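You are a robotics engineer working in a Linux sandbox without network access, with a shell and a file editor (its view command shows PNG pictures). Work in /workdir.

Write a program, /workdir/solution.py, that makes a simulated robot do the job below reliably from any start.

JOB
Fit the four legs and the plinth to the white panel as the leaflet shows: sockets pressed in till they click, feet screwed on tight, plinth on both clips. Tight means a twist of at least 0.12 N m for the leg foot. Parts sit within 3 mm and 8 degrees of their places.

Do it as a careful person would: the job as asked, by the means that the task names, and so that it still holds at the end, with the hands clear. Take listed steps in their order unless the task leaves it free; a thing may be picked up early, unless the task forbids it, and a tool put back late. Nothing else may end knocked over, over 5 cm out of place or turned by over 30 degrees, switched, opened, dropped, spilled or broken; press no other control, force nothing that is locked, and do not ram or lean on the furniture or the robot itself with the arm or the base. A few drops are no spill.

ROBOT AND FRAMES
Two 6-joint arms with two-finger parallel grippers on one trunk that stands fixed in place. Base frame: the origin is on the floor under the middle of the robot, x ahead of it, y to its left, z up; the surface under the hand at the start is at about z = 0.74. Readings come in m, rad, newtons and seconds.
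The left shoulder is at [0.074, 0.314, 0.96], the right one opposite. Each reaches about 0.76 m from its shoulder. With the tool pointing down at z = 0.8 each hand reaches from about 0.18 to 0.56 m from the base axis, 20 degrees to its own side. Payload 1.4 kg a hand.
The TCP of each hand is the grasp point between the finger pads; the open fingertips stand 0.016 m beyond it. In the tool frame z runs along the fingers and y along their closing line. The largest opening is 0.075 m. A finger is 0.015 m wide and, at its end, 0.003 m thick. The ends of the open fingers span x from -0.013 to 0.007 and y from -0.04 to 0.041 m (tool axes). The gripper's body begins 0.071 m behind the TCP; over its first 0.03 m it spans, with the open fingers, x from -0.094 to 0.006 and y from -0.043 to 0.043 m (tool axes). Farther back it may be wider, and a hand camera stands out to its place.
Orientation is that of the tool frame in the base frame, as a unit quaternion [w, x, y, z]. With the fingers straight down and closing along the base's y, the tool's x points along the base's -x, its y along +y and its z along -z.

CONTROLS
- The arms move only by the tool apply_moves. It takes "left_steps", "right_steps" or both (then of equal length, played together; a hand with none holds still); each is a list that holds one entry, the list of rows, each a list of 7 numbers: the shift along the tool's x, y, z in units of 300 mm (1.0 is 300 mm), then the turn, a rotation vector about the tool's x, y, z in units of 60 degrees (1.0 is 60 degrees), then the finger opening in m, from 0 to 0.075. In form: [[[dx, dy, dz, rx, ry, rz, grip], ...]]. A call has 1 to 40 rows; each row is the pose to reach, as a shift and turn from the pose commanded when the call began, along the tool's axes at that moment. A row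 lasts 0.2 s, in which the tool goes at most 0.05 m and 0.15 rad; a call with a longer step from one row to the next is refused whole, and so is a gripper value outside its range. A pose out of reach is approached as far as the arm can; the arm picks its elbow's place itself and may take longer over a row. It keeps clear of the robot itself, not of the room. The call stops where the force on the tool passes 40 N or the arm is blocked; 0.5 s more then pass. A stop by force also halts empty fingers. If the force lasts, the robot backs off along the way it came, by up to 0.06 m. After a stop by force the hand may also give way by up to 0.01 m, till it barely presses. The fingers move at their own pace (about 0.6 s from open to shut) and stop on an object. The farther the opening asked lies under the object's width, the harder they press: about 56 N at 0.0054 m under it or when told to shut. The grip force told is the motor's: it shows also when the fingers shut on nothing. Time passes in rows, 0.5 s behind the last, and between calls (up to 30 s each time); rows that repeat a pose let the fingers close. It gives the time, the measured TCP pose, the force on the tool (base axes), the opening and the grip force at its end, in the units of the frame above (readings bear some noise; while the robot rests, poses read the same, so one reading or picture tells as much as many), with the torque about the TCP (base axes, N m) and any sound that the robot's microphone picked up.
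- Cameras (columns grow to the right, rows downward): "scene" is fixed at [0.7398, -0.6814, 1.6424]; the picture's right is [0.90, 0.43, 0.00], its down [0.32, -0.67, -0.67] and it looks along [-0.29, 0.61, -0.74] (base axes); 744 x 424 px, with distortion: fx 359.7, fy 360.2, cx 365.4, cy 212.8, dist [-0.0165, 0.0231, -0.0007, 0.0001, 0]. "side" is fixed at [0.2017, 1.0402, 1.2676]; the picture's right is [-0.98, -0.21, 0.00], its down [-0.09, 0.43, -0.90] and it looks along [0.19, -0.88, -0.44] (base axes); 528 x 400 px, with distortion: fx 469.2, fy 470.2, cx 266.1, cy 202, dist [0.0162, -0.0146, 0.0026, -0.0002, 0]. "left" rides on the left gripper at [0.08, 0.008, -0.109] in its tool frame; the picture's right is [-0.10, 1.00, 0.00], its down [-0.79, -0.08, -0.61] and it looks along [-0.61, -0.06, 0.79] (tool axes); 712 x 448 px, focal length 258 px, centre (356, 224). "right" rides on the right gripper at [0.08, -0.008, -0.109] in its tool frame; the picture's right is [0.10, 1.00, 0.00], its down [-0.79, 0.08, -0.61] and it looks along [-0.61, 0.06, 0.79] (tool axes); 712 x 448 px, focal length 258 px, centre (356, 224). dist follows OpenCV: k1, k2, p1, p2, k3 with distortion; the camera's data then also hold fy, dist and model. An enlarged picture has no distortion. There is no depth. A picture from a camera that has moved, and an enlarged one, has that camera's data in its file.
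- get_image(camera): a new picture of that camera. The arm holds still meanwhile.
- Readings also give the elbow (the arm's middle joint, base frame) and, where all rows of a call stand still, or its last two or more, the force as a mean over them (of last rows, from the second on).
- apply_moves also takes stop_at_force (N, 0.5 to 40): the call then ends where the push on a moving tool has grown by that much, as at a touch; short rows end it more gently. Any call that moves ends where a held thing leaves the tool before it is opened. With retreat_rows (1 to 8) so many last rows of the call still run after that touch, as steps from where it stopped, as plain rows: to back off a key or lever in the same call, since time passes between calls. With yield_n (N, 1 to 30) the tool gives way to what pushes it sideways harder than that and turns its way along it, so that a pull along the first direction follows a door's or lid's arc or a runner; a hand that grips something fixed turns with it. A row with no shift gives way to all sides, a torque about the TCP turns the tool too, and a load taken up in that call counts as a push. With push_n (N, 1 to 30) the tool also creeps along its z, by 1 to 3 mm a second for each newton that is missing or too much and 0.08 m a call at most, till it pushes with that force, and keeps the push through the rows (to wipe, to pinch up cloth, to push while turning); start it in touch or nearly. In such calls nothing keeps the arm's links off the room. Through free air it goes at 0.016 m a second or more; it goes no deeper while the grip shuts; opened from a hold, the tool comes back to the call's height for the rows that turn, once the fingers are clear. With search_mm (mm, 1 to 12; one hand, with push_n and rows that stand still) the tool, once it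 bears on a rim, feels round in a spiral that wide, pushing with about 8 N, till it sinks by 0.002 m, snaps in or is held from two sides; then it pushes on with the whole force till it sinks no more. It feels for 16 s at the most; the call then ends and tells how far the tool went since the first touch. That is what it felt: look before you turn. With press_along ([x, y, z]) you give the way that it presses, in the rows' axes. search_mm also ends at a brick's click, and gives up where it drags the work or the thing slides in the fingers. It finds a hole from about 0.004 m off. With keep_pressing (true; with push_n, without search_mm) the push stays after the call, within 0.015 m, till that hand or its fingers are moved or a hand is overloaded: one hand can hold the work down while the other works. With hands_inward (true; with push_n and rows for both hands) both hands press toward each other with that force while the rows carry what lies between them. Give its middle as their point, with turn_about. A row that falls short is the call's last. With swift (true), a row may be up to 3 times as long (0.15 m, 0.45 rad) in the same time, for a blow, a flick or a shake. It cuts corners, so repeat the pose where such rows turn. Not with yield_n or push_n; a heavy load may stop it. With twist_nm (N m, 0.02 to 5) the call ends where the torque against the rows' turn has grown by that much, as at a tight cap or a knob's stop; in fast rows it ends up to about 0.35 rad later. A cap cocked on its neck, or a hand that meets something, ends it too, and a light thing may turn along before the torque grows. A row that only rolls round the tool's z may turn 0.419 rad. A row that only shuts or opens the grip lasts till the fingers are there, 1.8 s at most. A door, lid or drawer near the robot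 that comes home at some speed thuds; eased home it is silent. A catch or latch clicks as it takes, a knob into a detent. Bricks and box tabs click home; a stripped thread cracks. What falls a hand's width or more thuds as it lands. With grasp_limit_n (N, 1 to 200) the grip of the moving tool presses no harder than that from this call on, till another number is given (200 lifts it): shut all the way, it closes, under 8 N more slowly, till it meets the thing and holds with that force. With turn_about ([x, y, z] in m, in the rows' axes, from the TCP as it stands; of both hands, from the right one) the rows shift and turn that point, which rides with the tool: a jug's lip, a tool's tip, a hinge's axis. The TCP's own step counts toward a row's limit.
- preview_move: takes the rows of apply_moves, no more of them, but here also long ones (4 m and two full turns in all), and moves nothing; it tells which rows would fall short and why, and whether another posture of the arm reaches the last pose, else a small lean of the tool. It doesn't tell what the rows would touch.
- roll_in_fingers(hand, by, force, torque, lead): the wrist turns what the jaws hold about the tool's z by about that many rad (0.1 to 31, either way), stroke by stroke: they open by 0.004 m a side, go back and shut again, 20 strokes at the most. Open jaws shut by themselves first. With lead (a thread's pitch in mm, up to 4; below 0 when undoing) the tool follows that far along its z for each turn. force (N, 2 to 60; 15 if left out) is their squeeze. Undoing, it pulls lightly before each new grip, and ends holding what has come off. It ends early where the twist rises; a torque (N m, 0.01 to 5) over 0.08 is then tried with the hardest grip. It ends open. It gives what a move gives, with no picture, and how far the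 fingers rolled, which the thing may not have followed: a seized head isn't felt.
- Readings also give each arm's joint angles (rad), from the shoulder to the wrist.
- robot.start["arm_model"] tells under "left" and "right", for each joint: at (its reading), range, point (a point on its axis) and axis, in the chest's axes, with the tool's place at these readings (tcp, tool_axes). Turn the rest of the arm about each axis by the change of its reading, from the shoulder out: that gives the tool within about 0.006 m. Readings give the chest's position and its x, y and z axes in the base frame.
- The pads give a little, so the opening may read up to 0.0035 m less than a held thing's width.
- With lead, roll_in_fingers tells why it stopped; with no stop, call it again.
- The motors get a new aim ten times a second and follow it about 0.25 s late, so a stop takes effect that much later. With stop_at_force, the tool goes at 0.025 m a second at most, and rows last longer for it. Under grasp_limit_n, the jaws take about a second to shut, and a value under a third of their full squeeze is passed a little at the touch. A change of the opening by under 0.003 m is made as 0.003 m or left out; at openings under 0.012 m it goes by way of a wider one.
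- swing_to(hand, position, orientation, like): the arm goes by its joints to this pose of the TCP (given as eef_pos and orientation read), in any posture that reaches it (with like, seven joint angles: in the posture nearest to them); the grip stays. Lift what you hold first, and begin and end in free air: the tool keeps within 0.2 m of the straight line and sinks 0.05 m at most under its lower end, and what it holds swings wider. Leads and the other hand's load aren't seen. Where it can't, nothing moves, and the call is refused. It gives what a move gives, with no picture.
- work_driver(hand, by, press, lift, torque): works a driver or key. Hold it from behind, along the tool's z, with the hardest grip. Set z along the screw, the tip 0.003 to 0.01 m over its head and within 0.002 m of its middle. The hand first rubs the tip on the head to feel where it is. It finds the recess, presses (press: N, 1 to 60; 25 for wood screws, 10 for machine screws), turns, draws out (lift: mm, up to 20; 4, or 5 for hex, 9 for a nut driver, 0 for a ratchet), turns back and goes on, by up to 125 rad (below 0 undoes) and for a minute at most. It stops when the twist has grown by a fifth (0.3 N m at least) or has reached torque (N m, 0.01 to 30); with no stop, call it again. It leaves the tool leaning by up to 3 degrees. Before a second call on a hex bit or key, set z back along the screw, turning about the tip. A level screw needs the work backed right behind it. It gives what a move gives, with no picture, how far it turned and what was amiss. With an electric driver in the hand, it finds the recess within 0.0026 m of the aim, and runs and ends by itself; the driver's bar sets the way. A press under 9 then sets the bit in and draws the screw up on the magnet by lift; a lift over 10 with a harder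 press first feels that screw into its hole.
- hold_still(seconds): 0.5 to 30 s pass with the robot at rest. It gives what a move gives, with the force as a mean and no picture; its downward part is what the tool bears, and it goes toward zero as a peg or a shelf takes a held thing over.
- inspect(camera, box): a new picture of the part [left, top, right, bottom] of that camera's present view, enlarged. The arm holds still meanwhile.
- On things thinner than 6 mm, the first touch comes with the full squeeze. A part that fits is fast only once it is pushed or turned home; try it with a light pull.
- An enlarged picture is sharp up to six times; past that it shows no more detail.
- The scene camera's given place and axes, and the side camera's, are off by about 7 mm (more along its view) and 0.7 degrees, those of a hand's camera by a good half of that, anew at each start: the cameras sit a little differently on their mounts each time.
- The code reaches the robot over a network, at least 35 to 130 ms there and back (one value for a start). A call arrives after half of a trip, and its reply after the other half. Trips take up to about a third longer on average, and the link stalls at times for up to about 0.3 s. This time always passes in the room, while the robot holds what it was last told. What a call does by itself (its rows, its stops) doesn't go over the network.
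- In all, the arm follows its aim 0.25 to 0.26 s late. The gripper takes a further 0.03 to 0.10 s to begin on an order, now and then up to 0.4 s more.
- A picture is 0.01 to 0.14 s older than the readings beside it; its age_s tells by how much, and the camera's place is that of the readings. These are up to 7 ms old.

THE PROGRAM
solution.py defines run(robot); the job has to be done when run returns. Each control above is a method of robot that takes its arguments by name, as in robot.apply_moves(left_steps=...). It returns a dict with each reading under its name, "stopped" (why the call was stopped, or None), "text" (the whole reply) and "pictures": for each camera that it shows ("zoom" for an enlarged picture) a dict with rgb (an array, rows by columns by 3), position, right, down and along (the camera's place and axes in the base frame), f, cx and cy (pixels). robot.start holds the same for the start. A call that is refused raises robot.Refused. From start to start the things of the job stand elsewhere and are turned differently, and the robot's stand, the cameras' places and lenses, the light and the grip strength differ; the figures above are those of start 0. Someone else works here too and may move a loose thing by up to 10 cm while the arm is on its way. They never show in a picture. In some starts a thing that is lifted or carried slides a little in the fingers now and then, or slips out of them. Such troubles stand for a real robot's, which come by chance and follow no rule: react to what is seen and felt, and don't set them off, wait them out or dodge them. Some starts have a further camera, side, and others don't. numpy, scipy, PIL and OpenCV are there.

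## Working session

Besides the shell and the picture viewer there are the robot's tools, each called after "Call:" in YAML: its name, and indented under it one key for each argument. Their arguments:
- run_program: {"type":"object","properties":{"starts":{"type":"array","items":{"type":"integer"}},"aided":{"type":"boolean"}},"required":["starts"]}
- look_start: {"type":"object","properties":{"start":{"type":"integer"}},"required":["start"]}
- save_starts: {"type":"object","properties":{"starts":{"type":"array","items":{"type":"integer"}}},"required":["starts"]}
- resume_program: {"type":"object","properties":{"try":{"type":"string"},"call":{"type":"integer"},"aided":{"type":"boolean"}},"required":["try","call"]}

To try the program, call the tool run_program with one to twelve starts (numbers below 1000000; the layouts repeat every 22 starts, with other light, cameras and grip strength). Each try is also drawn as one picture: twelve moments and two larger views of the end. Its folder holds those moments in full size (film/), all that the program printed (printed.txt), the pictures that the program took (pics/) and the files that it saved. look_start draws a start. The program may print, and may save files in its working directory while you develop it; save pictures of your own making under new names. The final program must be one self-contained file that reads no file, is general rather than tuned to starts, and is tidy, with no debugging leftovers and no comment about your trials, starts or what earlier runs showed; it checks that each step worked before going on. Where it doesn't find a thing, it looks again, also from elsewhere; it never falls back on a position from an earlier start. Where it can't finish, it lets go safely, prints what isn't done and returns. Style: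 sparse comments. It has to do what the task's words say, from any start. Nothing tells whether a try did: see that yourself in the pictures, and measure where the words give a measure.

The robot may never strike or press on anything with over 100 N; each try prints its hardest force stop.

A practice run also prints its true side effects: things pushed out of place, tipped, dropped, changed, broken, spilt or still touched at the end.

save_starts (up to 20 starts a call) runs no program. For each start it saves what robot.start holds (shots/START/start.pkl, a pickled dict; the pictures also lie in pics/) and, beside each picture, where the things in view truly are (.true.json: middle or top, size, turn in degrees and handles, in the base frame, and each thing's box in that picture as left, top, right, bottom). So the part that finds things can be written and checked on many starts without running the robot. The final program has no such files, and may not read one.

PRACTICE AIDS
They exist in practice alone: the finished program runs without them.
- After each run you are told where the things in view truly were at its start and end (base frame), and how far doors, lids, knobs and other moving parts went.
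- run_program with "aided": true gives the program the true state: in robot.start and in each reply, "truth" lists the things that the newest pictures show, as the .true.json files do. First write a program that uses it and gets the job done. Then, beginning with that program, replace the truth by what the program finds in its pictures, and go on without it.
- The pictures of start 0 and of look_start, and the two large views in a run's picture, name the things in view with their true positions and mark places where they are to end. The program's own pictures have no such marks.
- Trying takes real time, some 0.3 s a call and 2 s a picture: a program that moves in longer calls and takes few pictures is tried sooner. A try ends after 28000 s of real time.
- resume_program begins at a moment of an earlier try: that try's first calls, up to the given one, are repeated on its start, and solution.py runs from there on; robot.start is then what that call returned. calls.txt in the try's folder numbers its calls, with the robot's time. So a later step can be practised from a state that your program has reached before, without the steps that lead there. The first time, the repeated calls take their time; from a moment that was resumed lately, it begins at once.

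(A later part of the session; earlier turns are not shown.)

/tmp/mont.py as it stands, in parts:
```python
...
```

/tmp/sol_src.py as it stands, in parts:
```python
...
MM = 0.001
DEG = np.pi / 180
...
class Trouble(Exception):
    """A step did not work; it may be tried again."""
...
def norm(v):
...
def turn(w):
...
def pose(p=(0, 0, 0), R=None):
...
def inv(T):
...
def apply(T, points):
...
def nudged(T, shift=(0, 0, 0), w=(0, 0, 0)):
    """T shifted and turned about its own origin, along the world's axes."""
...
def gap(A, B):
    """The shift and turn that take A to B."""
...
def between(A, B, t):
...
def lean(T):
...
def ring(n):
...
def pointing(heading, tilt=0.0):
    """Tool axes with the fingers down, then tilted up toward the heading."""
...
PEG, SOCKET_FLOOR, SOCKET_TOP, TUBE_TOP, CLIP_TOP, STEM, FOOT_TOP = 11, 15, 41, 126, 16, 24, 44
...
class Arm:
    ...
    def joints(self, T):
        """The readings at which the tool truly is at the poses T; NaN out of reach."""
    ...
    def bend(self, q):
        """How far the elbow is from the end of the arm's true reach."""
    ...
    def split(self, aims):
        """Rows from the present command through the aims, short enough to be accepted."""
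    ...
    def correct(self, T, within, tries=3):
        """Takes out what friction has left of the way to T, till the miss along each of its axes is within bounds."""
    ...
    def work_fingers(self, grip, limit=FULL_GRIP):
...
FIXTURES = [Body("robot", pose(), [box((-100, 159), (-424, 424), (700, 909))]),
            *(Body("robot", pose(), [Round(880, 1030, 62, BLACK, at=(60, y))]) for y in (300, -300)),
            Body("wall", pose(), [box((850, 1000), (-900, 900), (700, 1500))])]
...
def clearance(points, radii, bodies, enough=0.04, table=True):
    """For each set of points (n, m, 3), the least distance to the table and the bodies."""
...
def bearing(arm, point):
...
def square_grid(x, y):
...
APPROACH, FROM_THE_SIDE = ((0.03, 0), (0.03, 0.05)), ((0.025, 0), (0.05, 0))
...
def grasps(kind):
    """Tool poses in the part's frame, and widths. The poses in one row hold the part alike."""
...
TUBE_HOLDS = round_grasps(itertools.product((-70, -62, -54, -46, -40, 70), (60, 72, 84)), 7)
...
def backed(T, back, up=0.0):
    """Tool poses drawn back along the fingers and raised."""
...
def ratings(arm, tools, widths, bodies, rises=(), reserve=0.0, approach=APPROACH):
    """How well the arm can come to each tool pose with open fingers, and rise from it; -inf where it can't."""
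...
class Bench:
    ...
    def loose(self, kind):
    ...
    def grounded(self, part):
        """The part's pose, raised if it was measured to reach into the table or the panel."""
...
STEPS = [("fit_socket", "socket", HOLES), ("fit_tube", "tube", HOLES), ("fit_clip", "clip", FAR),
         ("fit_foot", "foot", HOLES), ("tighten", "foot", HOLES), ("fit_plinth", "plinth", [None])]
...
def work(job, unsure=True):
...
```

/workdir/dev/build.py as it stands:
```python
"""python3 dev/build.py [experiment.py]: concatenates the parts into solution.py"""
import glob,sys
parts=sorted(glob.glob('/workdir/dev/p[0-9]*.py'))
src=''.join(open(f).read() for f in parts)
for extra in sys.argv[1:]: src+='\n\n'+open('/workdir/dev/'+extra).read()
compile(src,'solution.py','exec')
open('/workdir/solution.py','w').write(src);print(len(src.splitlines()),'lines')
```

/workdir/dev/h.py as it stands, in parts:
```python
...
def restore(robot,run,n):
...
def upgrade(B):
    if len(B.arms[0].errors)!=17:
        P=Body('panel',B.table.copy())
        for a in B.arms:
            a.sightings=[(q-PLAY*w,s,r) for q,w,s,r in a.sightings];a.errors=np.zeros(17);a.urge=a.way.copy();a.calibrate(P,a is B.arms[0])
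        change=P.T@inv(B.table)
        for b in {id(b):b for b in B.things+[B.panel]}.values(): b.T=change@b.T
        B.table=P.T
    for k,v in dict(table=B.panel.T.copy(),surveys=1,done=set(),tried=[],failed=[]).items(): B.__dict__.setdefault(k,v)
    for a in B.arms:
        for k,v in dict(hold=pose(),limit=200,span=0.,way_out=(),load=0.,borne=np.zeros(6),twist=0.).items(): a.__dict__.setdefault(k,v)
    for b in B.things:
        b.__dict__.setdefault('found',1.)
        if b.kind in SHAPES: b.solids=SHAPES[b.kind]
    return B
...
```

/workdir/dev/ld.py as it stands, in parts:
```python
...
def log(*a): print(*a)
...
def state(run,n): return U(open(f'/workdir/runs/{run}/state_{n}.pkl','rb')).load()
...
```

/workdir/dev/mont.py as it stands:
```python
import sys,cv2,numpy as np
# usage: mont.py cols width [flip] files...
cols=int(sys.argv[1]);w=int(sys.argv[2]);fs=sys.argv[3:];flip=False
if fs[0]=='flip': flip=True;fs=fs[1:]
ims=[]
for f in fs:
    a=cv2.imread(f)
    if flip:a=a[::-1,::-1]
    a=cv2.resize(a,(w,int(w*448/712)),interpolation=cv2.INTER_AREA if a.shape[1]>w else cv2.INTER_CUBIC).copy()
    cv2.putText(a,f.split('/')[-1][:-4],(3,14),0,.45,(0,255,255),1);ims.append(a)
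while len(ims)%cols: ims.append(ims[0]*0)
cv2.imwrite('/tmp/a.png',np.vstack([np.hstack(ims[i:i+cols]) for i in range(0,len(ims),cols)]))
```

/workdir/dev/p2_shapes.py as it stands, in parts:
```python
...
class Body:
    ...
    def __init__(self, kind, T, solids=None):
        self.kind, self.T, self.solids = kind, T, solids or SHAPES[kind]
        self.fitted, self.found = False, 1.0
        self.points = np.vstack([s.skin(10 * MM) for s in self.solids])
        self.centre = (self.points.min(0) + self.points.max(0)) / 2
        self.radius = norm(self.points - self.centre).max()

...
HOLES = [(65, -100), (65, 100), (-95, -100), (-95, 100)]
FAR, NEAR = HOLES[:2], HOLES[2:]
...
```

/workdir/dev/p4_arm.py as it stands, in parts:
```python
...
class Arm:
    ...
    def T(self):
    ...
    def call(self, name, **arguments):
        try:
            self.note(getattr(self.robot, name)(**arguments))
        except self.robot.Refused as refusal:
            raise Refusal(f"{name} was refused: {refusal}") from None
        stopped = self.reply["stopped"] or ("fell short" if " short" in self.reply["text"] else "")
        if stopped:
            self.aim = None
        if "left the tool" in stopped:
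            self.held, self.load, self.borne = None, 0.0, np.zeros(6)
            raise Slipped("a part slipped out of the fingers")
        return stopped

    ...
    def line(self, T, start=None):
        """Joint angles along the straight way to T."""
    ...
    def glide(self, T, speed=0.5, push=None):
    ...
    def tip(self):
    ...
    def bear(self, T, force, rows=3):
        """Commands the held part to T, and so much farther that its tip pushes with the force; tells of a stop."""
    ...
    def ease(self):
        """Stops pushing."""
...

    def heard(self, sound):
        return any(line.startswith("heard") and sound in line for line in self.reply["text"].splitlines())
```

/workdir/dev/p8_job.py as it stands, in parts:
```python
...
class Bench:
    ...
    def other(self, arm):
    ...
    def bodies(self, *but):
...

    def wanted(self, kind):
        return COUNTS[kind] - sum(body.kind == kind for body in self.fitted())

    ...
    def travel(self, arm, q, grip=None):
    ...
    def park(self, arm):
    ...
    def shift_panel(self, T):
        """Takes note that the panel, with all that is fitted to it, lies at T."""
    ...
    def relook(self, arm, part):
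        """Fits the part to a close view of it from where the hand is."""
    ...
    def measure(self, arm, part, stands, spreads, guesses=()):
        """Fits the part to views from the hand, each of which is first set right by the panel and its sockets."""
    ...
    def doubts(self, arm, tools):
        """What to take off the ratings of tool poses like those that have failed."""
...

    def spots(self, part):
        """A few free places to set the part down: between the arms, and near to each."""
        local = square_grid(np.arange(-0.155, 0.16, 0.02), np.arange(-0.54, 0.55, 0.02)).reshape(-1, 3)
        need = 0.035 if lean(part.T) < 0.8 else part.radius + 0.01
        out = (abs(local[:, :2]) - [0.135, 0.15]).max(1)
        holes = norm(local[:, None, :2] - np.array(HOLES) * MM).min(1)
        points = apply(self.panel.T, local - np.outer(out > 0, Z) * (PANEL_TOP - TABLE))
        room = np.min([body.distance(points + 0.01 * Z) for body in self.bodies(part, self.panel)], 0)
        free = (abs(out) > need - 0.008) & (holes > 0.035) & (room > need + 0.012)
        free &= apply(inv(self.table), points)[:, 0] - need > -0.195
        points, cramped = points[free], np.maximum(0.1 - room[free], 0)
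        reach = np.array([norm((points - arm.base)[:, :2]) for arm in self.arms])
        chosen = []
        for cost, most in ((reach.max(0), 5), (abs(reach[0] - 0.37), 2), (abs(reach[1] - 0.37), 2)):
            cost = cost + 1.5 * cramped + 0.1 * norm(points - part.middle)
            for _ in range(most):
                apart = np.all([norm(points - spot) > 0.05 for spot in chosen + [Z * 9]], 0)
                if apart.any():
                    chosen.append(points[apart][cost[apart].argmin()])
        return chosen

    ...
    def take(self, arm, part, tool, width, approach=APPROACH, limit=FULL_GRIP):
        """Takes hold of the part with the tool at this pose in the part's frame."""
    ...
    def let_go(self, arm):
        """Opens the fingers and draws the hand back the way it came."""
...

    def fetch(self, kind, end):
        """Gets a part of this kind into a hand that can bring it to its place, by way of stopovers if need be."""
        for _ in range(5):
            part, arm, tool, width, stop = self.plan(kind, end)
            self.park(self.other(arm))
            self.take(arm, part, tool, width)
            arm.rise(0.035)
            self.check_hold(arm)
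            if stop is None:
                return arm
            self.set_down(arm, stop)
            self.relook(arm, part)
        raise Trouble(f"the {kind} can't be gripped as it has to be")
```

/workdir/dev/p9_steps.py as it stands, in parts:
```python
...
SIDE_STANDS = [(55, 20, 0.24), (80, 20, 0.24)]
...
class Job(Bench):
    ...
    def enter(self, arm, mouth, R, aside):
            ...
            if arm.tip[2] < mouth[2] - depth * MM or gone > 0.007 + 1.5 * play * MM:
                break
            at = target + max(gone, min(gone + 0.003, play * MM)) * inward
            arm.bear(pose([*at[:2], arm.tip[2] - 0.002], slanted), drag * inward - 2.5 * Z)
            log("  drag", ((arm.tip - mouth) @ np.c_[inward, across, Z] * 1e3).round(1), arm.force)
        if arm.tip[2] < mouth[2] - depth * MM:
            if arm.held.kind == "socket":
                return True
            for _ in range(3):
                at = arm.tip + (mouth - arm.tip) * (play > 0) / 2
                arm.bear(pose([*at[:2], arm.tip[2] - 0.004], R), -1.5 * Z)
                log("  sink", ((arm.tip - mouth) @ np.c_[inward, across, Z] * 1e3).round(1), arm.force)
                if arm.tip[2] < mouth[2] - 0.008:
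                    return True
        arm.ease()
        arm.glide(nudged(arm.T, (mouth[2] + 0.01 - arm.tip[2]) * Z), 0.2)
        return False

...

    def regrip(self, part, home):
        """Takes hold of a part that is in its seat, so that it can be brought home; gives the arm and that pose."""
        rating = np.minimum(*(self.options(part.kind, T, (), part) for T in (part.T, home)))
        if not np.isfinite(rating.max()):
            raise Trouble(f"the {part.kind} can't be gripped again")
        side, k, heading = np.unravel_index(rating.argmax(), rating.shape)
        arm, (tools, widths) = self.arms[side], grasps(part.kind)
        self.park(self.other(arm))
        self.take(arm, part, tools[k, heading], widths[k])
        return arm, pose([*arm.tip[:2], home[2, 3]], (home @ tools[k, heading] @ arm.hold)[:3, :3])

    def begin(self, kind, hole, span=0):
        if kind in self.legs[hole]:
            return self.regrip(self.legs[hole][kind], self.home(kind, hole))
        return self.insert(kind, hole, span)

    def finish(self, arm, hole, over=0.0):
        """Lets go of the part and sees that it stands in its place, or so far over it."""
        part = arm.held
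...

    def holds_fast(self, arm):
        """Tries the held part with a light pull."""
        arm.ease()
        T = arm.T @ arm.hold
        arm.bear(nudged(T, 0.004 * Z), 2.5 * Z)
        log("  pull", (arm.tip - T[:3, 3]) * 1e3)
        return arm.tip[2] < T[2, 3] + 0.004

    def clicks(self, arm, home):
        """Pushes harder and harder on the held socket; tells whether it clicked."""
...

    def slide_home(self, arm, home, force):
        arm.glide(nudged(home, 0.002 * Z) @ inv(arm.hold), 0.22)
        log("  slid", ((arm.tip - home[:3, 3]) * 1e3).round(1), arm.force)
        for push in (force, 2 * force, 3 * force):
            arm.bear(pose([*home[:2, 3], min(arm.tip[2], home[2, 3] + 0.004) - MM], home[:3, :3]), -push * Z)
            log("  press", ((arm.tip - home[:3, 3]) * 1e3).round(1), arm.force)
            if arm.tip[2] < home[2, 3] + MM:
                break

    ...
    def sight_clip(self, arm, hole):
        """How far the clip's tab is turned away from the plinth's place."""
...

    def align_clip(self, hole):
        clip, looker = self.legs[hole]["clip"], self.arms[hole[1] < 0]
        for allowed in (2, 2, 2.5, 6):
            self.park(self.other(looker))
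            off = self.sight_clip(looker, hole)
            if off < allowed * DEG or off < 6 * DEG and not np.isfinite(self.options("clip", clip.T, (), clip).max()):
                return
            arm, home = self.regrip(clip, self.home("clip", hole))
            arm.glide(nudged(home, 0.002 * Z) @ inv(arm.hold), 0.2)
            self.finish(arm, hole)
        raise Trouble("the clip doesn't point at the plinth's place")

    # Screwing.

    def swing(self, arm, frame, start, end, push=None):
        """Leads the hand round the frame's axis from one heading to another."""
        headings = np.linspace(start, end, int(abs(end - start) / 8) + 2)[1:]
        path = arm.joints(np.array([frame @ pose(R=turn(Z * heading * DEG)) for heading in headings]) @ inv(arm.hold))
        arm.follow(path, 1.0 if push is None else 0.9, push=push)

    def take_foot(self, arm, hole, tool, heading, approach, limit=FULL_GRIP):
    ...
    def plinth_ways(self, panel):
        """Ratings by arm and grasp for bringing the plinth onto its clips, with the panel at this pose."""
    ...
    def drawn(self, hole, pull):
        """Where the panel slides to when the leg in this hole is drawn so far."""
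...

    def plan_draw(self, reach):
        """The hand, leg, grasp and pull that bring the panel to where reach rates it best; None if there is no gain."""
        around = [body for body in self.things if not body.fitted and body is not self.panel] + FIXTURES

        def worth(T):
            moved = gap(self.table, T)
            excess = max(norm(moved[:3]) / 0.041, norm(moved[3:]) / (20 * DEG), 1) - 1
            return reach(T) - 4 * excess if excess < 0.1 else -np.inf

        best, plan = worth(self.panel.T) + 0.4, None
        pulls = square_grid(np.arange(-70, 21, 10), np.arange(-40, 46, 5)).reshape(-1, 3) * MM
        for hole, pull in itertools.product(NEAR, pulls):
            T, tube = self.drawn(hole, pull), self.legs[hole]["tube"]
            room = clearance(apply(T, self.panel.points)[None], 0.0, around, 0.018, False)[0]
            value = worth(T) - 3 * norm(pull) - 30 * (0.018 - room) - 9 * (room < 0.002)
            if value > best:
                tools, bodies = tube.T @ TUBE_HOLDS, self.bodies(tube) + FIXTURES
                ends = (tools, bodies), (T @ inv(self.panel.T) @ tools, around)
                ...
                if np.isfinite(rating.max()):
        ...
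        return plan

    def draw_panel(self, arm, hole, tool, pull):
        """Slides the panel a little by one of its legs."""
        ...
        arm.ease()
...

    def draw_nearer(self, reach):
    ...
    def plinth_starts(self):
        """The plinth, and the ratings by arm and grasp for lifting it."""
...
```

```bash
cd /workdir; cp -r dev /tmp/dev_backup_1 2>/dev/null; python3 - <<'E'
import re
def sub(f,a,b):
    s=open(f).read(); assert s.count(a)==1,(f,a,s.count(a)); open(f,'w').write(s.replace(a,b))
f='dev/p2_shapes.py'
sub(f,"self.fitted, self.found = False, 1.0","self.fitted, self.clicked, self.found = False, False, 1.0")
f='dev/p4_arm.py'
sub(f,'''        stopped = self.reply["stopped"] or (''','''        if self.held and any(line.startswith("heard") and "snap" in line for line in self.reply["text"].splitlines()):
            self.held.clicked = True
        stopped = self.reply["stopped"] or (''')
sub(f,'''
    def heard(self, sound):
        return any(line.startswith("heard") and sound in line for line in self.reply["text"].splitlines())
''','')
f='dev/p9_steps.py'
s=open(f).read()
a=s.index('    def holds_fast'); b=s.index('    def slide_home')
s=s[:a]+'''    def press_in(self, arm, home):
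        """Pushes harder and harder on the held socket, and rocks it once, till it clicks."""
        for force in (4, 9, 14, 18, 21, 24, 26, 28, 30, 33, 36):
            for rock in [0 * Z, *ring(4 * (force == 24))]:
                stopped = arm.bear(pose([*home[:2, 3], arm.tip[2] - MM], turn(rock * 5 * DEG) @ home[:3, :3]), -force * Z)
                log("  press", force, rock.round(), ((arm.tip - home[:3, 3]) * 1e3).round(1), arm.force)
                if arm.held.clicked or stopped and not rock.any():
                    return

    def sight_socket(self, arm, hole):
        """Measures a socket that hasn't clicked; tells whether it is right down all the same."""
        socket = self.legs[hole]["socket"]
        socket.T = self.home("socket", hole, 0.003)
        self.measure(arm, socket, SIDE_STANDS, [2, 2, 4, 6, 6, 0.1], [nudged(socket.T, w=way * 8 * DEG) for way in ring(6)])
        log("socket off", (gap(self.home("socket", hole), socket.T) * 1e3).round(1))
        return socket.T[2, 3] - self.home("socket", hole)[2, 3] < 1.5 * MM and lean(socket.T) < 2 * DEG

    def fit_socket(self, hole):
        for again in range(3):
            arm, home = self.begin("socket", hole)
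            self.press_in(arm, home)
            if arm.held.clicked:
                arm.bear(home, -2 * Z)
                return self.finish(arm, hole)
            arm.ease()
            self.let_go(arm)
            if self.sight_socket(arm, hole) and again:
                return None
        raise Trouble("the socket didn't click")

'''+s[b:]
a=s.index('    def regrip'); b=s.index('    def begin')
s=s[:a]+'''    def regrip(self, part, home):
        """Takes hold of a part that is in its seat; gives the arm, and the pose nearest to home that it can bring it to."""
        way = gap(part.T, home)[5]
        for most in np.array([180, 45, 30, 20, 12, 7]) * DEG:
            goal = nudged(home, w=Z * (np.clip(way, -most, most) - way))
            rating = np.min([self.options(part.kind, between(part.T, goal, t), (), part) for t in (0, 0.5, 1)], 0)
            if np.isfinite(rating.max()):
                break
        else:
            raise Trouble(f"the {part.kind} can't be gripped again")
        side, k, heading = np.unravel_index(rating.argmax(), rating.shape)
        arm, (tools, widths) = self.arms[side], grasps(part.kind)
        log("regrip", arm.side, "%.0f of %.0f" % (np.clip(way, -most, most) / DEG, way / DEG), "%.2f" % rating.max())
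        self.park(self.other(arm))
        self.take(arm, part, tools[k, heading], widths[k])
        return arm, pose([*arm.tip[:2], goal[2, 3]], goal[:3, :3])

'''+s[b:]
a=s.index('    def align_clip'); b=s.index('    # Screwing.')
s=s[:a]+'''    def align_clip(self, hole):
        """Turns the clip's tab toward the plinth's place, in several goes if there is little room."""
        clip, looker, allowed = self.legs[hole]["clip"], self.arms[hole[1] < 0], [2, 2, 2.5, 6]
        for _ in range(16):
            self.park(self.other(looker))
            off = self.sight_clip(looker, hole) / DEG
            if off < allowed[0] or off < 6 and not np.isfinite(self.options("clip", clip.T, (), clip).max()):
                return
            if off < 12 and len(allowed) > 1:
                allowed.pop(0)
            arm, clip.T = self.regrip(clip, self.home("clip", hole))
            arm.glide(nudged(clip.T, 0.002 * Z) @ inv(arm.hold), 0.2)
            arm.ease()
            self.let_go(arm)
        raise Trouble("the clip doesn't point at the plinth's place")

'''+s[b:]
a=s.index('    def plan_draw'); b=s.index('    def draw_panel')
s=s[:a]+'''    def place_worth(self, T, reach):
        """What reach makes of the panel at T, less a charge for lying far from its first place or close to other things."""
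        moved = gap(self.table, T)
        excess = max(norm(moved[:3]) / 0.041, norm(moved[3:]) / (20 * DEG), 1) - 1
        if excess > 0.1:
            return -np.inf
        room = clearance(apply(T, self.panel.points)[None], 0.0, self.unfitted(), 0.018, False)[0]
        return reach(T) - 4 * excess - 30 * (0.018 - room) - 9 * (room < 0.002)

    def plan_draw(self, reach):
        """The hand, leg, grasp and pull that bring the panel to where reach rates it best; None if there is no gain."""
        best, plan = reach(self.panel.T) + 0.4, None
        pulls = square_grid(np.arange(-70, 41, 10), np.arange(-45, 46, 5)).reshape(-1, 3) * MM
        options = [(self.place_worth(self.drawn(hole, pull), reach) - 3 * norm(pull) - 0.3 * (hole in FAR), hole, pull)
                   for hole, pull in itertools.product(HOLES, pulls)]
        for value, hole, pull in sorted(options, key=lambda option: -option[0]):
            if value <= best:
                break
            tools = self.legs[hole]["tube"].T @ TUBE_HOLDS
            ends = ((tools, self.bodies(self.legs[hole]["tube"]) + FIXTURES),
                    (self.drawn(hole, pull) @ inv(self.panel.T) @ tools, self.unfitted()))
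            rating = np.array([np.min([ratings(arm, at, 0.034, near, (), 0.2, FROM_THE_SIDE) for at, near in ends], 0)
                               - self.doubts(arm, tools) - 20 * TUBE_HOLDS[..., 2, 3] for arm in self.arms])
            if np.isfinite(rating.max()):
                side, *at = np.unravel_index(rating.argmax(), rating.shape)
                log("draw", "%.2f -> %.2f" % (best - 0.4, value), self.arms[side].side, hole, pull, gap(self.table, self.drawn(hole, pull)))
                return self.arms[side], hole, TUBE_HOLDS[tuple(at)], pull
        return None

    def plan_detour(self, reach):
        """The next pull toward a good place for the panel that no single pull gets it to."""
        def apart(A, B):
            return norm(apply(A, self.panel.points) - apply(B, self.panel.points)).mean()

        places = [nudged(self.table, shift * MM, Z * angle * DEG) for angle in range(-18, 19, 4)
                  for shift in square_grid(np.arange(-40, 21, 8), np.arange(-32, 33, 8)).reshape(-1, 3)]
        worth, goal = max(((self.place_worth(T, reach) - 15 * apart(T, self.panel.T), T) for T in places), key=lambda place: place[0])
        log("detour", "%.2f" % worth, gap(self.table, goal))
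        return self.plan_draw(lambda T: -100 * apart(T, goal)) if np.isfinite(worth) else None

'''+s[b:]
s=s.replace('''        for _ in range(3):
            if plan := self.plan_draw(reach):
                self.draw_panel(*plan)
            else:
                break
''','''        for _ in range(6):
            plan = self.plan_draw(reach) or reach(self.panel.T) == -np.inf and self.plan_detour(reach)
            if not plan:
                break
            self.draw_panel(*plan)
''')
open(f,'w').write(s)
sub('dev/p8_job.py','''    def wanted(self, kind):''','''    def unfitted(self):
        return [body for body in self.bodies(self.panel) if not body.fitted] + FIXTURES

    def wanted(self, kind):''')
sub('dev/h.py',"b.__dict__.setdefault('found',1.)","b.__dict__.setdefault('found',1.);b.__dict__.setdefault('clicked',False)")
E
grep -n "heard\|NEAR" dev/p*.py; cat dev/tools.py | head -20; cat > dev/t10.py <<'E'
exec(open('ld.py').read())
B=state('056_start31',1548)[0];print(gap(B.table,B.panel.T))
pl,start=B.plinth_starts()
reach=lambda T: (B.plinth_ways(T) + np.minimum(start, 0)).max()
def fake(arm,hole,tool,pull): B.shift_panel(B.drawn(hole,pull));print('   now',gap(B.table,B.panel.T),reach(B.panel.T),time.time()-t)
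B.draw_panel=fake;t=time.time()
B.draw_nearer(reach);print(time.time()-t)
E
cd dev; python3 t10.py
```

```text
dev/p2_shapes.py:130:FAR, NEAR = HOLES[:2], HOLES[2:]
dev/p3_vision.py:36:                                     flags=cv2.INTER_NEAREST | cv2.WARP_INVERSE_MAP)
dev/p3_vision.py:120:        profile = profile + cv2.remap(view.rgb, at, None, cv2.INTER_LINEAR, borderMode=cv2.BORDER_REPLICATE) / 3.0
dev/p4_arm.py:157:        if self.held and any(line.startswith("heard") and "snap" in line for line in self.reply["text"].splitlines()):
import glob,json,pickle,sys,time
import numpy as np,cv2
src=''.join(open(f).read() for f in sorted(glob.glob('/workdir/dev/p[0-9]*.py')))
exec(compile(src,'sol','exec'))
open('/tmp/sol_src.py','w').write(src)
np.set_printoptions(precision=4,suppress=True,linewidth=170)
def load_view(png):
    j=json.load(open(png[:-4]+'.json'));j['rgb']=np.ascontiguousarray(cv2.imread(png)[:,:,::-1])
    return View(j,pose(j['position'],Rotation.from_matrix(np.array([j['right'],j['down'],j['along']]).T).as_matrix()))
def draw(view,bodies,others=(),scale=1,im=None,gain=1.0,col=(0,255,0)):
    if im is None: im=cv2.resize(np.clip(255*(view.rgb[:,:,::-1]/255.)**(1/gain),0,255).astype('uint8'),None,fx=scale,fy=scale,interpolation=cv2.INTER_CUBIC)
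    for b in bodies:
        _,px,*_=expected_edges(b,view,[o for o in list(bodies)+list(others) if o is not b],1.5*MM,False)
        for u in px: cv2.circle(im,tuple(np.round(((u+.5)*scale-.5)*16).astype(int)),10,col,-1,cv2.LINE_AA,4)
    return im
def grid(ims,cols,out='/tmp/a.png'):
    h=max(i.shape[0] for i in ims);w=max(i.shape[1] for i in ims)
    ims=[cv2.copyMakeBorder(i,0,h-i.shape[0],0,w-i.shape[1],0) for i in ims]
    while len(ims)%cols: ims.append(ims[0]*0)
    cv2.imwrite(out,np.vstack([np.hstack(ims[i:i+cols]) for i in range(0,len(ims),cols)]))
[-0.0385 -0.0072  0.      0.      0.      0.1551]
detour 1.25 [-0.04    0.008   0.      0.      0.     -0.1047]
draw -3.82 -> -2.59 right (-95, 100) [0.02 0.04 0.  ] [-0.0309  0.0193  0.      0.      0.      0.0222]
   now [-0.0309  0.0193  0.      0.      0.      0.0222] -inf 8.763713121414185
draw -inf -> 0.92 right (65, -100) [-0.02 -0.03  0.  ] [-0.0409 -0.0049  0.      0.      0.     -0.0748]
   now [-0.0409 -0.0049  0.      0.      0.     -0.0748] 1.3478670810112288 11.931262254714966
draw 1.35 -> 1.86 right (-95, 100) [0.01 0.02 0.  ] [-0.0377  0.0101  0.      0.      0.     -0.1363]
   now [-0.0377  0.0101  0.      0.      0.     -0.1363] 2.0431287981362662 14.91009259223938
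18.111934423446655
```

```bash
cd /workdir; sed -i 's/^FAR, NEAR = HOLES\[:2\], HOLES\[2:\]/FAR = HOLES[:2]/' dev/p2_shapes.py; cd dev; python3 t1.py; ls ../runs | grep start12; ls ../shots | head -30
```

```text
[[-0.9999  0.0138  0.0006  0.67  ]
 [-0.0138 -0.9999  0.0067 -0.0074]
 [ 0.0007  0.0067  1.      0.7403]
 [ 0.      0.      0.      1.    ]] [[ 0.9999 -0.0105  0.      0.4138]
 [ 0.0105  0.9999  0.      0.0509]
 [ 0.      0.      1.      0.758 ]
 [ 0.      0.      0.      1.    ]]
panel False [0.414 0.051 0.749]
high block False [ 0.426 -0.216  0.752]
block False [0.33  0.312 0.749]
plinth False [ 0.443 -0.373  0.818]
rest False [ 0.443 -0.377  0.756]
tube True [0.477 0.15  0.825]
tube True [0.319 0.15  0.825]
tube True [ 0.479 -0.047  0.826]
tube True [ 0.32  -0.049  0.825]
foot False [ 0.646 -0.178  0.76 ]
foot False [ 0.289 -0.269  0.761]
socket True [0.319 0.15  0.767]
socket True [ 0.48  -0.048  0.767]
socket True [ 0.32  -0.05   0.766]
socket True [0.478 0.151 0.766]
foot False [ 0.376 -0.169  0.769]
foot False [ 0.377 -0.257  0.768]
clip False [ 0.663 -0.007  0.748]
clip False [0.46  0.501 0.748]
leaflet False [0.742 0.255 0.872]
all left (0.035,) 0 -inf
all left () 0 -inf
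all right (0.035,) 0 -inf
all right () 0 -inf
none left (0.035,) 2 2.1645016992504122
none left () 2 2.1645016992504122
none right (0.035,) 3 2.2220903158012018
none right () 3 2.2220903158012018
nofit left (0.035,) 0 -inf
nofit left () 0 -inf
nofit right (0.035,) 0 -inf
nofit right () 0 -inf
noleaf left (0.035,) 0 -inf
noleaf left () 0 -inf
noleaf right (0.035,) 0 -inf
noleaf right () 0 -inf
left 102 tilt 50 slack 0.52 bend 0.51 w 0.042
left 103 tilt 50 slack 0.48 bend 0.45 w 0.042
right 88 tilt 50 slack 0.30 bend 0.32 w 0.042
right 89 tilt 50 slack 0.49 bend 0.54 w 0.042
right 90 tilt 50 slack 0.51 bend 0.57 w 0.042
056_start12
0
1
10
11
12
13
14
15
16
17
18
19
2
3
4
5
6
7
8
9
```

```bash
cd /workdir/dev; cat > t11.py <<'E'
exec(open('ld.py').read())
B=state('056_start12',365)[0]
part=B.loose('clip')[0]
def row(tilt, heading, x, height, beyond,roll=0):
    return pose(np.array([x, 0, height]) * MM, pointing(heading * DEG, tilt * DEG)@turn(Z*roll*DEG)) @ pose(np.array([2, 0, -beyond]) * MM)
for height,beyond in ((9,9),(10,11),(11,11)):
  print('height',height,beyond)
  for tilt in (25,30,35,40,43,46):
    out=[]
    for heading in (165,172,180,188,195):
        T=B.grounded(part)@row(tilt,heading,33,height,beyond)
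        out.append(' '.join('%5.1f'%ratings(arm,T[None,None],np.array([0.02]),B.bodies(part)+FIXTURES,(0.035,))[0,0]+'(%.2f)'%arm.bend(arm.joints(T)) for arm in B.arms))
    print(tilt,' | '.join(out))
print('rake')
for roll in (0,60,90,-60,-90):
  for tilt in (35,42,50,58,65):
    out=[]
    for arm in B.arms:
        h=bearing(arm,part.middle)/DEG
        T=pose(part.T[:3,3]+[0,0,0.008],pointing(h*DEG,tilt*DEG)@turn(Z*roll*DEG))@pose(np.array([0,0,-16])*MM)
        out.append('%5.1f'%ratings(arm,T[None,None],np.array([-0.018]),B.bodies(part)+FIXTURES,(0.035,))[0,0]+'(%.2f)'%arm.bend(arm.joints(T)))
    print(roll,tilt,out)
E
python3 t11.py
```

```text
height 9 9
25  -inf(nan)  -inf(nan) |  -inf(nan)  -inf(nan) |  -inf(nan)  -inf(nan) |  -inf(nan)  -inf(nan) |  -inf(nan)  -inf(nan)
30  -inf(nan)  -inf(nan) |  -inf(nan)  -inf(nan) |  -inf(nan)  -inf(nan) |  -inf(nan)  -inf(nan) |  -inf(nan)  -inf(nan)
35  -inf(nan)  -inf(nan) |  -inf(nan)  -inf(nan) |  -inf(nan)  -inf(nan) |  -inf(nan)  -inf(nan) |  -inf(nan)  -inf(nan)
40  -inf(0.32)  -inf(nan) |  -inf(0.17)  -inf(nan) |  -inf(nan)  -inf(0.19) |  -inf(nan)  -inf(0.38) |  -inf(nan)  -inf(0.45)
43  -inf(0.52)  -inf(nan) |  -inf(0.44)  -inf(0.19) |  -inf(0.25)  -inf(0.44) |  -inf(nan)  -inf(0.55) |  -inf(nan)  -inf(0.61)
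46  -inf(0.66)  -inf(0.03) |  -inf(0.59)  -inf(0.42) |  -inf(0.46)  -inf(0.58) |  -inf(0.17)  -inf(0.68) |  -inf(nan)  -inf(0.73)
height 10 11
25  -inf(nan)  -inf(nan) |  -inf(nan)  -inf(nan) |  -inf(nan)  -inf(nan) |  -inf(nan)  -inf(nan) |  -inf(nan)  -inf(nan)
30  -inf(nan)  -inf(nan) |  -inf(nan)  -inf(nan) |  -inf(nan)  -inf(nan) |  -inf(nan)  -inf(nan) |  -inf(nan)  -inf(nan)
35  -inf(nan)  -inf(nan) |  -inf(nan)  -inf(nan) |  -inf(nan)  -inf(nan) |  -inf(nan)  -inf(nan) |  -inf(nan)  -inf(nan)
40  -inf(0.35)  -inf(nan) |  -inf(0.22)  -inf(nan) |  -inf(nan)  -inf(0.23) |  -inf(nan)  -inf(0.40) |  -inf(nan)  -inf(0.47)
43  -inf(0.54)  -inf(nan) |  -inf(0.46)  -inf(0.23) |  -inf(0.28)  -inf(0.46) |  -inf(nan)  -inf(0.57) |  -inf(nan)  -inf(0.63)
46  -inf(0.68)  -inf(0.10) |  -inf(0.61)  -inf(0.43) |  -inf(0.48)  -inf(0.60) |  -inf(0.21)  -inf(0.70) |  -inf(nan)  -inf(0.75)
height 11 11
25  -inf(nan)  -inf(nan) |  -inf(nan)  -inf(nan) |  -inf(nan)  -inf(nan) |  -inf(nan)  -inf(nan) |  -inf(nan)  -inf(nan)
30  -inf(nan)  -inf(nan) |  -inf(nan)  -inf(nan) |  -inf(nan)  -inf(nan) |  -inf(nan)  -inf(nan) |  -inf(nan)  -inf(nan)
35  -inf(nan)  -inf(nan) |  -inf(nan)  -inf(nan) |  -inf(nan)  -inf(nan) |  -inf(nan)  -inf(nan) |  -inf(nan)  -inf(nan)
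40   2.2(0.35)  -inf(nan) |  -inf(0.22)  -inf(nan) |  -inf(nan)  -inf(0.23) |  -inf(nan)  -inf(0.40) |  -inf(nan)  -inf(0.47)
43   2.2(0.54)  -inf(nan) |   2.0(0.46)  -inf(0.23) |  -inf(0.28)  -inf(0.45) |  -inf(nan)  -inf(0.57) |  -inf(nan)  -inf(0.63)
46  -inf(0.68)  -inf(0.10) |  -inf(0.61)  -inf(0.43) |  -inf(0.48)  -inf(0.60) |  -inf(0.21)  -inf(0.70) |  -inf(nan)  -inf(0.75)
rake
0 35 [' -inf(nan)', ' -inf(nan)']
0 42 [' -inf(nan)', ' -inf(nan)']
0 50 [' -inf(0.57)', ' -inf(0.64)']
0 58 [' -inf(0.84)', ' -inf(0.89)']
0 65 [' -inf(0.99)', ' -inf(1.03)']
60 35 [' -inf(nan)', ' -inf(nan)']
60 42 ['  2.3(0.32)', '  2.1(0.43)']
60 50 ['  2.3(0.72)', ' -inf(0.77)']
60 58 ['  2.1(0.92)', ' -inf(0.96)']
60 65 [' -inf(1.03)', ' -inf(1.06)']
90 35 [' -inf(nan)', '  2.2(0.24)']
90 42 ['  2.5(0.59)', '  2.5(0.65)']
90 50 ['  2.3(0.84)', '  2.3(0.89)']
90 58 [' -inf(0.99)', '  2.2(1.03)']
90 65 [' -inf(1.06)', '  1.6(1.09)']
-60 35 [' -inf(nan)', ' -inf(nan)']
-60 42 ['  1.1(0.31)', '  2.5(0.44)']
-60 50 ['  1.0(0.71)', ' -inf(0.77)']
-60 58 [' -inf(0.92)', ' -inf(0.96)']
-60 65 [' -inf(1.03)', ' -inf(1.06)']
-90 35 [' -inf(nan)', '  2.2(0.26)']
-90 42 ['  1.6(0.58)', ' -inf(0.66)']
-90 50 [' -inf(0.84)', ' -inf(0.89)']
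-90 58 [' -inf(0.99)', ' -inf(1.03)']
-90 65 [' -inf(1.06)', ' -inf(1.10)']
```

```bash
cd /workdir; python3 - <<'E'
def sub(f,a,b):
    s=open(f).read(); assert s.count(a)==1,(f,a,s.count(a)); open(f,'w').write(s.replace(a,b))
f='dev/p8_job.py'
sub(f,'''    def fetch(self, kind, end):''','''    def plan_rake(self, clip):
        """The hand, its pose with the shut fingers in the ring, and the shift that makes the clip easier to grip."""
        T, bodies = self.grounded(clip), self.bodies(clip) + FIXTURES
        ring_middle, best, plan = apply(T, CLIP_TOP / 2 * MM * Z), max(self.grip_rating(clip) + 1, 0), None
        for arm, aside, length in itertools.product(self.arms, range(-50, 51, 25), (0.03, 0.05, 0.07)):
            heading = bearing(arm, ring_middle)
            shift = -length * turn(Z * (heading + aside * DEG)) @ X
            swept = np.array([apply(nudged(T, t * shift), clip.points) for t in (0.5, 1)])
            if abs(T[2, 2]) > 0.9 and clearance(swept, 0.0, bodies, 0.01, False).min() > 0.006:
                tools = np.array([[pose(ring_middle, pointing(heading, tilt * DEG) @ turn(Z * roll * DEG)) @ pose(-0.018 * Z)]
                                  for tilt in (20, 35, 42, 48, 55) for roll in (-90, 0, 90)])
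                rating = np.minimum(*(ratings(arm, at, -0.016, bodies, (0.035,)) for at in (tools, pose(shift) @ tools)))
                value = min(rating.max(), self.grip_rating(clip, shift)) + 0.1 * rating.max() - 3 * length
                if value > best:
                    best, plan = value, (arm, tools[rating.argmax(), 0], shift)
        log("rake", "%.2f" % best, plan and (plan[0].side, "tilt %.0f" % (np.arccos(-plan[1][2, 2]) / DEG), plan[2]))
        return plan

    def rake(self, clip, arm, T, shift):
        self.park(self.other(arm))
        self.park(arm)
        arm.work_fingers(0.0)
        self.travel(arm, arm.joints(backed(T, *APPROACH[1])))
        planned = clip.middle
        self.relook(arm, clip)
        T = nudged(T, clip.middle - planned)
        for back in (0.03, 0):
            arm.glide(backed(T, back), 0.25)
            arm.correct(backed(T, back), 0.004)
        T, clip.T = nudged(T, shift), nudged(clip.T, shift)
        arm.glide(T, 0.15)
        log("raked", (gap(T, arm.T) * 1e3).round(1), arm.force)
        arm.glide(backed(T, 0, 0.035), 0.25)
        arm.glide(backed(T, *APPROACH[1]))
        self.relook(arm, clip)
        self.park(arm)

    def fetch(self, kind, end):''')
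sub(f,'''        for _ in range(5):
            part, arm, tool, width, stop = self.plan(kind, end)
''','''        for _ in range(6):
            clips = self.loose(kind) if kind == "clip" else []
            if clips and max(map(self.grip_rating, clips)) < 0.5 and (way := self.plan_rake(clips[0])):
                self.rake(clips[0], *way)
                continue
            part, arm, tool, width, stop = self.plan(kind, end)
''')
sub(f,'''    def spots(self, part):''','''    def grip_rating(self, part, shift=0 * Z):
        return self.options(part.kind, nudged(self.grounded(part), shift), (0.035,), part).max()

    def spots(self, part):''')
E
cd dev; cat > t12.py <<'E'
exec(open('ld.py').read())
B=state('056_start12',365)[0]
part=B.loose('clip')[0];t=time.time()
p=B.plan_rake(part);print(time.time()-t,B.grip_rating(part,p[2]),p[1])
E
python3 t12.py; grep -n "checkpoint\|#####" ../runs/056_start12/log.txt | sed -n 15,30p; grep -n "checkpoint\|#####\|!!!!" ../runs/056_start39/log.txt | cut -c1-110 | sed -n '1,8p;44,60p'
```

```text
rake 2.51 ('right', 'tilt 35', array([-0.019 , -0.0232,  0.    ]))
1.214468002319336 2.376852361130834 [[-0.4325  0.7386  0.5171  0.6607]
 [ 0.9016  0.3543  0.2481 -0.0118]
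 [-0.      0.5736 -0.8192  0.763 ]
 [ 0.      0.      0.      1.    ]]
275:== checkpoint 335 fit_tube
276:##### fit_tube (-95, 100) t432 t134
307:== checkpoint 365 fit_tube
308:##### fit_clip (65, -100) t469 t134
365:== checkpoint 433 fit_clip
366:##### fit_clip (65, 100) t559 t567
368:== checkpoint 436 fault
403:== checkpoint 506 stock
404:##### fit_clip (65, 100) t616 t654
406:== checkpoint 509 fault
440:== checkpoint 576 stock
441:##### fit_clip (65, 100) t710 t746
443:== checkpoint 579 fault
477:== checkpoint 646 stock
478:##### fit_clip (65, 100) t810 t848
480:== checkpoint 649 fault
43:== checkpoint 117 stock
44:##### fit_socket (65, -100) t72 t128
88:!!!!! the fingers missed the socket
89:== checkpoint 162 fault
120:== checkpoint 233 stock
121:##### fit_socket (65, -100) t248 t284
129:!!!!! the fingers missed the socket
130:== checkpoint 242 fault
705:##### fit_foot (65, 100) t1118 t1407
757:== checkpoint 1125 fit_foot
758:##### fit_foot (-95, -100) t1631 t1413
816:== checkpoint 1260 fit_foot
817:##### fit_foot (-95, 100) t1866 t1681
859:== checkpoint 1345 fit_foot
860:##### tighten (65, -100) t2047 t1681
886:== checkpoint 1387 tighten
887:##### tighten (65, 100) t2109 t2118
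910:== checkpoint 1421 tighten
911:##### tighten (-95, -100) t2180 t2170
939:== checkpoint 1466 tighten
940:##### tighten (-95, 100) t2264 t2254
964:== checkpoint 1499 tighten
965:##### fit_plinth None t2310 t2321
1012:!!!!! the clip can't be gripped again
1013:== checkpoint 1561 fault
```

```bash
cd /workdir; cat > dev/e15.py <<'E'
CASES=[l.split() for l in open('/workdir/dev/cases.txt') if l.strip()]
def run2(robot):
    def off(c):
        B=restore(robot,c[0],int(c[1]))[0]
        return abs(max(a.reply['clock'] for a in B.arms)-robot.start['clock'])+sum(abs(np.array(a.reply[a.side+'_eef_pos'])-robot.start[a.side+'_eef_pos']).sum() for a in B.arms)*100
    c=min(CASES,key=off);log('case',c,off(c))
    B=upgrade(restore(robot,c[0],int(c[1]))[0])
    if len(c)>2: STEPS[:]=[s for s in STEPS if s[0] in c[2].split(',')]
    work(B,unsure=False)
E
cat > dev/cases.txt <<'E'
056_start12 433 fit_socket,fit_tube,fit_clip
056_start31 1548
056_start39 1499
E
python3 dev/build.py h.py e15.py
```

```text
2653 lines
```

Call:
resume_program:
  try: "056_start12"
  call: 433

```text
start 12: the program ran to its end; ended at 934 s after 252 calls; force stops 0; side effects: none; picture: runs/057_start12/film.png
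truly, at the start (base frame, m): leg tube middle [0.565, 0.473, 0.803], turned -6.0 degrees; leg tube middle [0.541, 0.35, 0.803], turned -29.0 degrees; leg tube middle [0.5, 0.412, 0.803], turned 178.0 degrees; leg tube middle [0.589, 0.174, 0.803], turned -109.0 degrees; plinth clip middle [0.462, 0.501, 0.748], turned 64.0 degrees; plinth clip middle [0.66, -0.011, 0.748], turned 90.0 degrees; plinth board middle [0.434, -0.375, 0.82], turned 176.0 degrees; leg socket middle [0.291, 0.361, 0.767], turned -95.0 degrees; leg socket middle [0.382, 0.547, 0.76], turned -92.0 degrees; leg socket middle [0.361, 0.457, 0.76], turned 75.0 degrees; leg socket middle [0.48, 0.264, 0.76], turned -120.0 degrees; leg foot middle [0.371, -0.171, 0.768], turned -90.0 degrees; leg foot middle [0.371, -0.259, 0.768], turned -90.0 degrees; leg foot middle [0.282, -0.27, 0.762], turned -152.0 degrees; leg foot middle [0.639, -0.182, 0.762], turned 50.0 degrees; foot block middle [0.415, -0.215, 0.752], turned -90.0 degrees
truly, at the end (base frame, m): leg tube middle [0.314, -0.05, 0.826], turned -75.0 degrees; leg tube middle [0.472, 0.15, 0.825], turned -58.0 degrees; leg tube middle [0.474, -0.049, 0.826], turned 118.0 degrees; leg tube middle [0.314, 0.15, 0.825], turned -118.0 degrees; plinth clip middle [0.481, -0.049, 0.797], turned -89.0 degrees; plinth clip middle [0.479, 0.15, 0.797], turned -90.0 degrees; plinth board middle [0.434, -0.375, 0.82], turned 176.0 degrees; leg socket middle [0.314, 0.149, 0.768], turned -145.0 degrees; leg socket middle [0.474, 0.15, 0.768], turned -162.0 degrees; leg socket middle [0.474, -0.05, 0.768], turned 3.0 degrees; leg socket middle [0.315, -0.05, 0.768], turned -169.0 degrees; leg foot middle [0.371, -0.171, 0.768], turned -90.0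 degrees; leg foot middle [0.371, -0.259, 0.768], turned -90.0 degrees; leg foot middle [0.282, -0.27, 0.762], turned -152.0 degrees; leg foot middle [0.639, -0.182, 0.762], turned 50.0 degrees; socket block middle [0.33, 0.313, 0.749], turned -96.0 degrees
fit clip (far left leg): the clip is not where it was
fit clip (far left leg): the fingers missed the clip
All steps are done.
```

```bash
cd /workdir; cat > dev/LL <<'E'
#!/bin/bash
/workdir/dev/L $1 | grep -v "anchor\|^  \[v\|correct\|swing_to\|checkpoint\|drag\|poke\|trim\|^seated" | cut -c1-${2:-170}
E
chmod +x dev/LL; dev/LL 057_start12 | head -70; ls runs/057_start12/*.jpg | head -30
```

```text
case ['056_start12', '433', 'fit_socket,fit_tube,fit_clip'] 0.36000000000005145
##### fit_clip (65, 100) t559 t567
rake 2.51 ('right', 'tilt 35', array([-0.019 , -0.0232,  0.    ]))
relook clip 0.95 121 [-2.5 -0.6 -1.4 10.  -0.6 -2.2]
raked [-1.9  0.4 -6.6 -1.2 11.2  3.6] [ 7.9  3.3 -3.3]
relook clip 0.03 3 [-1.  -2.8  0.1  1.9 -9.2 -9.4]
!!!!! the clip is not where it was
panel 0.88 551 [ 0.  -0.5  0.4 -3.  -0.1 -0.1]
leaflet 0.9432076
stock [('foot', 0.84, [0.643, -0.178, 0.761], 1), ('foot', 0.82, [0.375, -0.169, 0.768], 1), ('foot', 0.75, [0.375, -0.256, 0.768], 1), ('foot', 0.56, [0.286, -0.269, 0.7
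##### fit_clip (65, 100) t637 t674
plan clip value 1.14 right [ 0.6749 -0.0748  0.7455] lean 1 tilt 42 [0.4022 0.0561 0.758 ]
relook clip 0.95 120 [-3.4 -2.   1.6  3.6 12.9  3.2]
grasp miss [ 0.9 -1.5  0.4 -1.4 -1.7  0.1] open 0.075
  width 0.041 0.042
hold 145 146 [  0.4  -1.7   0.3   1.5   1.4 -42.9]
hold 137 145 [-0.4  0.2 -0.5 -0.5  0.2  4. ]
set down [-1.017  -2.2907  1.431 ]
relook clip 0.85 111 [  0.7  -0.8  -0.4   9.7 -10.   12.2]
plan clip value 2.94 left [0.3985 0.0472 0.767 ] lean 0 tilt 20 None
relook clip 0.89 91 [-0.1 -0.9 -1.3  2.9 -0.  -8.2]
grasp miss [-0.9  0.4  0.3 -0.1 -3.1 -1.8] open 0.075
  width 0.041 0.042
hold 171 173 [ 0.5 -1.8  2.6 -2.8 -1.2  9.4]
hold 16 106 [-0.1  0.  -0.5  0.4  3.2  0.2]
seat tube 0.86 173 [ 0.3  1.7 -0.7 -4.8  3.3  0. ]
seat tube 0.79 100 [ 0.1 -0.1  0.1  3.1 -3.1 -0. ]
  sink [  7.9  -1.1 -19. ] [ 7.8 -4.   0. ]
  slid [-0.5  0.7  1.7] [-0.4 -0.8  0.8]
  press [-1.8  0.8 -2.3] [-2.   1.1  2.9]
relook clip 0.55 58 [-1.1  0.6 -0.5 -3.  -0.5 -2.9]
measure clip 0.68 170 [-0.6 -0.1 -0.3 -1.3 -1.2 75.8] first 0.68 170
clip off 4.179786355174713
regrip left -4 of -4 1.94
relook clip 0.84 39 [-1.6  1.9 -0.2 -0.4 -1.2  9.6]
grasp miss [ 0.2 -0.4 -0.7 -1.1  1.6  3.5] open 0.075
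  width 0.0538 0.042
!!!!! the fingers missed the clip
panel 0.88 607 [-0.3  0.2  0.4 -2.6 -1.8  3.1]
leaflet 0.9346918
stock [('foot', 0.86, [0.644, -0.178, 0.761], 1), ('foot', 0.77, [0.376, -0.169, 0.768], 1), ('foot', 0.65, [0.289, -0.27, 0.762], 1), ('foot', 0.76, [0.377, -0.257, 0.76
##### fit_clip (65, 100) t840 t876
regrip left -5 of -5 1.77
relook clip 0.77 73 [ 0.9 -2.6 -0.3 -2.2 -1.7 36.2]
grasp miss [-0.8 -0.7  0.4 -1.2  2.2  2.5] open 0.075
  width 0.0544 0.0555
  slid [0.4 0.4 1.2] [-0.1  0.4 -0.9]
  press [ 0.8  1.6 -3.3] [1.3 1.2 3.9]
relook clip 0.78 74 [-3.   0.3 -0.4  1.3 -2.1 -8.9]
measure clip 0.71 174 [-1.2  0.3 -0.8 10.6 -5.8 -5.2] first 0.71 174
clip off -0.8102284086383634
runs/057_start12/v001_relook.jpg
runs/057_start12/v002_relook.jpg
runs/057_start12/v003_fault.jpg
runs/057_start12/v004_relook.jpg
runs/057_start12/v005_hold.jpg
runs/057_start12/v006_hold.jpg
runs/057_start12/v007_relook.jpg
runs/057_start12/v008_relook.jpg
runs/057_start12/v009_hold.jpg
runs/057_start12/v010_hold.jpg
runs/057_start12/v011_seat.jpg
runs/057_start12/v012_seat.jpg
runs/057_start12/v013_relook.jpg
runs/057_start12/v014_measure.jpg
runs/057_start12/v015_measure.jpg
runs/057_start12/v016_relook.jpg
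runs/057_start12/v017_fault.jpg
runs/057_start12/v018_relook.jpg
runs/057_start12/v019_relook.jpg
runs/057_start12/v020_measure.jpg
runs/057_start12/v021_measure.jpg
```

```bash
cd /workdir/runs/057_start12; python3 /workdir/dev/mont.py 2 712 v001_relook.jpg v002_relook.jpg v016_relook.jpg v014_measure.jpg; cp /tmp/a.png /tmp/b.png; python3 /workdir/dev/mont.py 1 1900 v003_fault.jpg v017_fault.jpg
```

```text
(no output)
```

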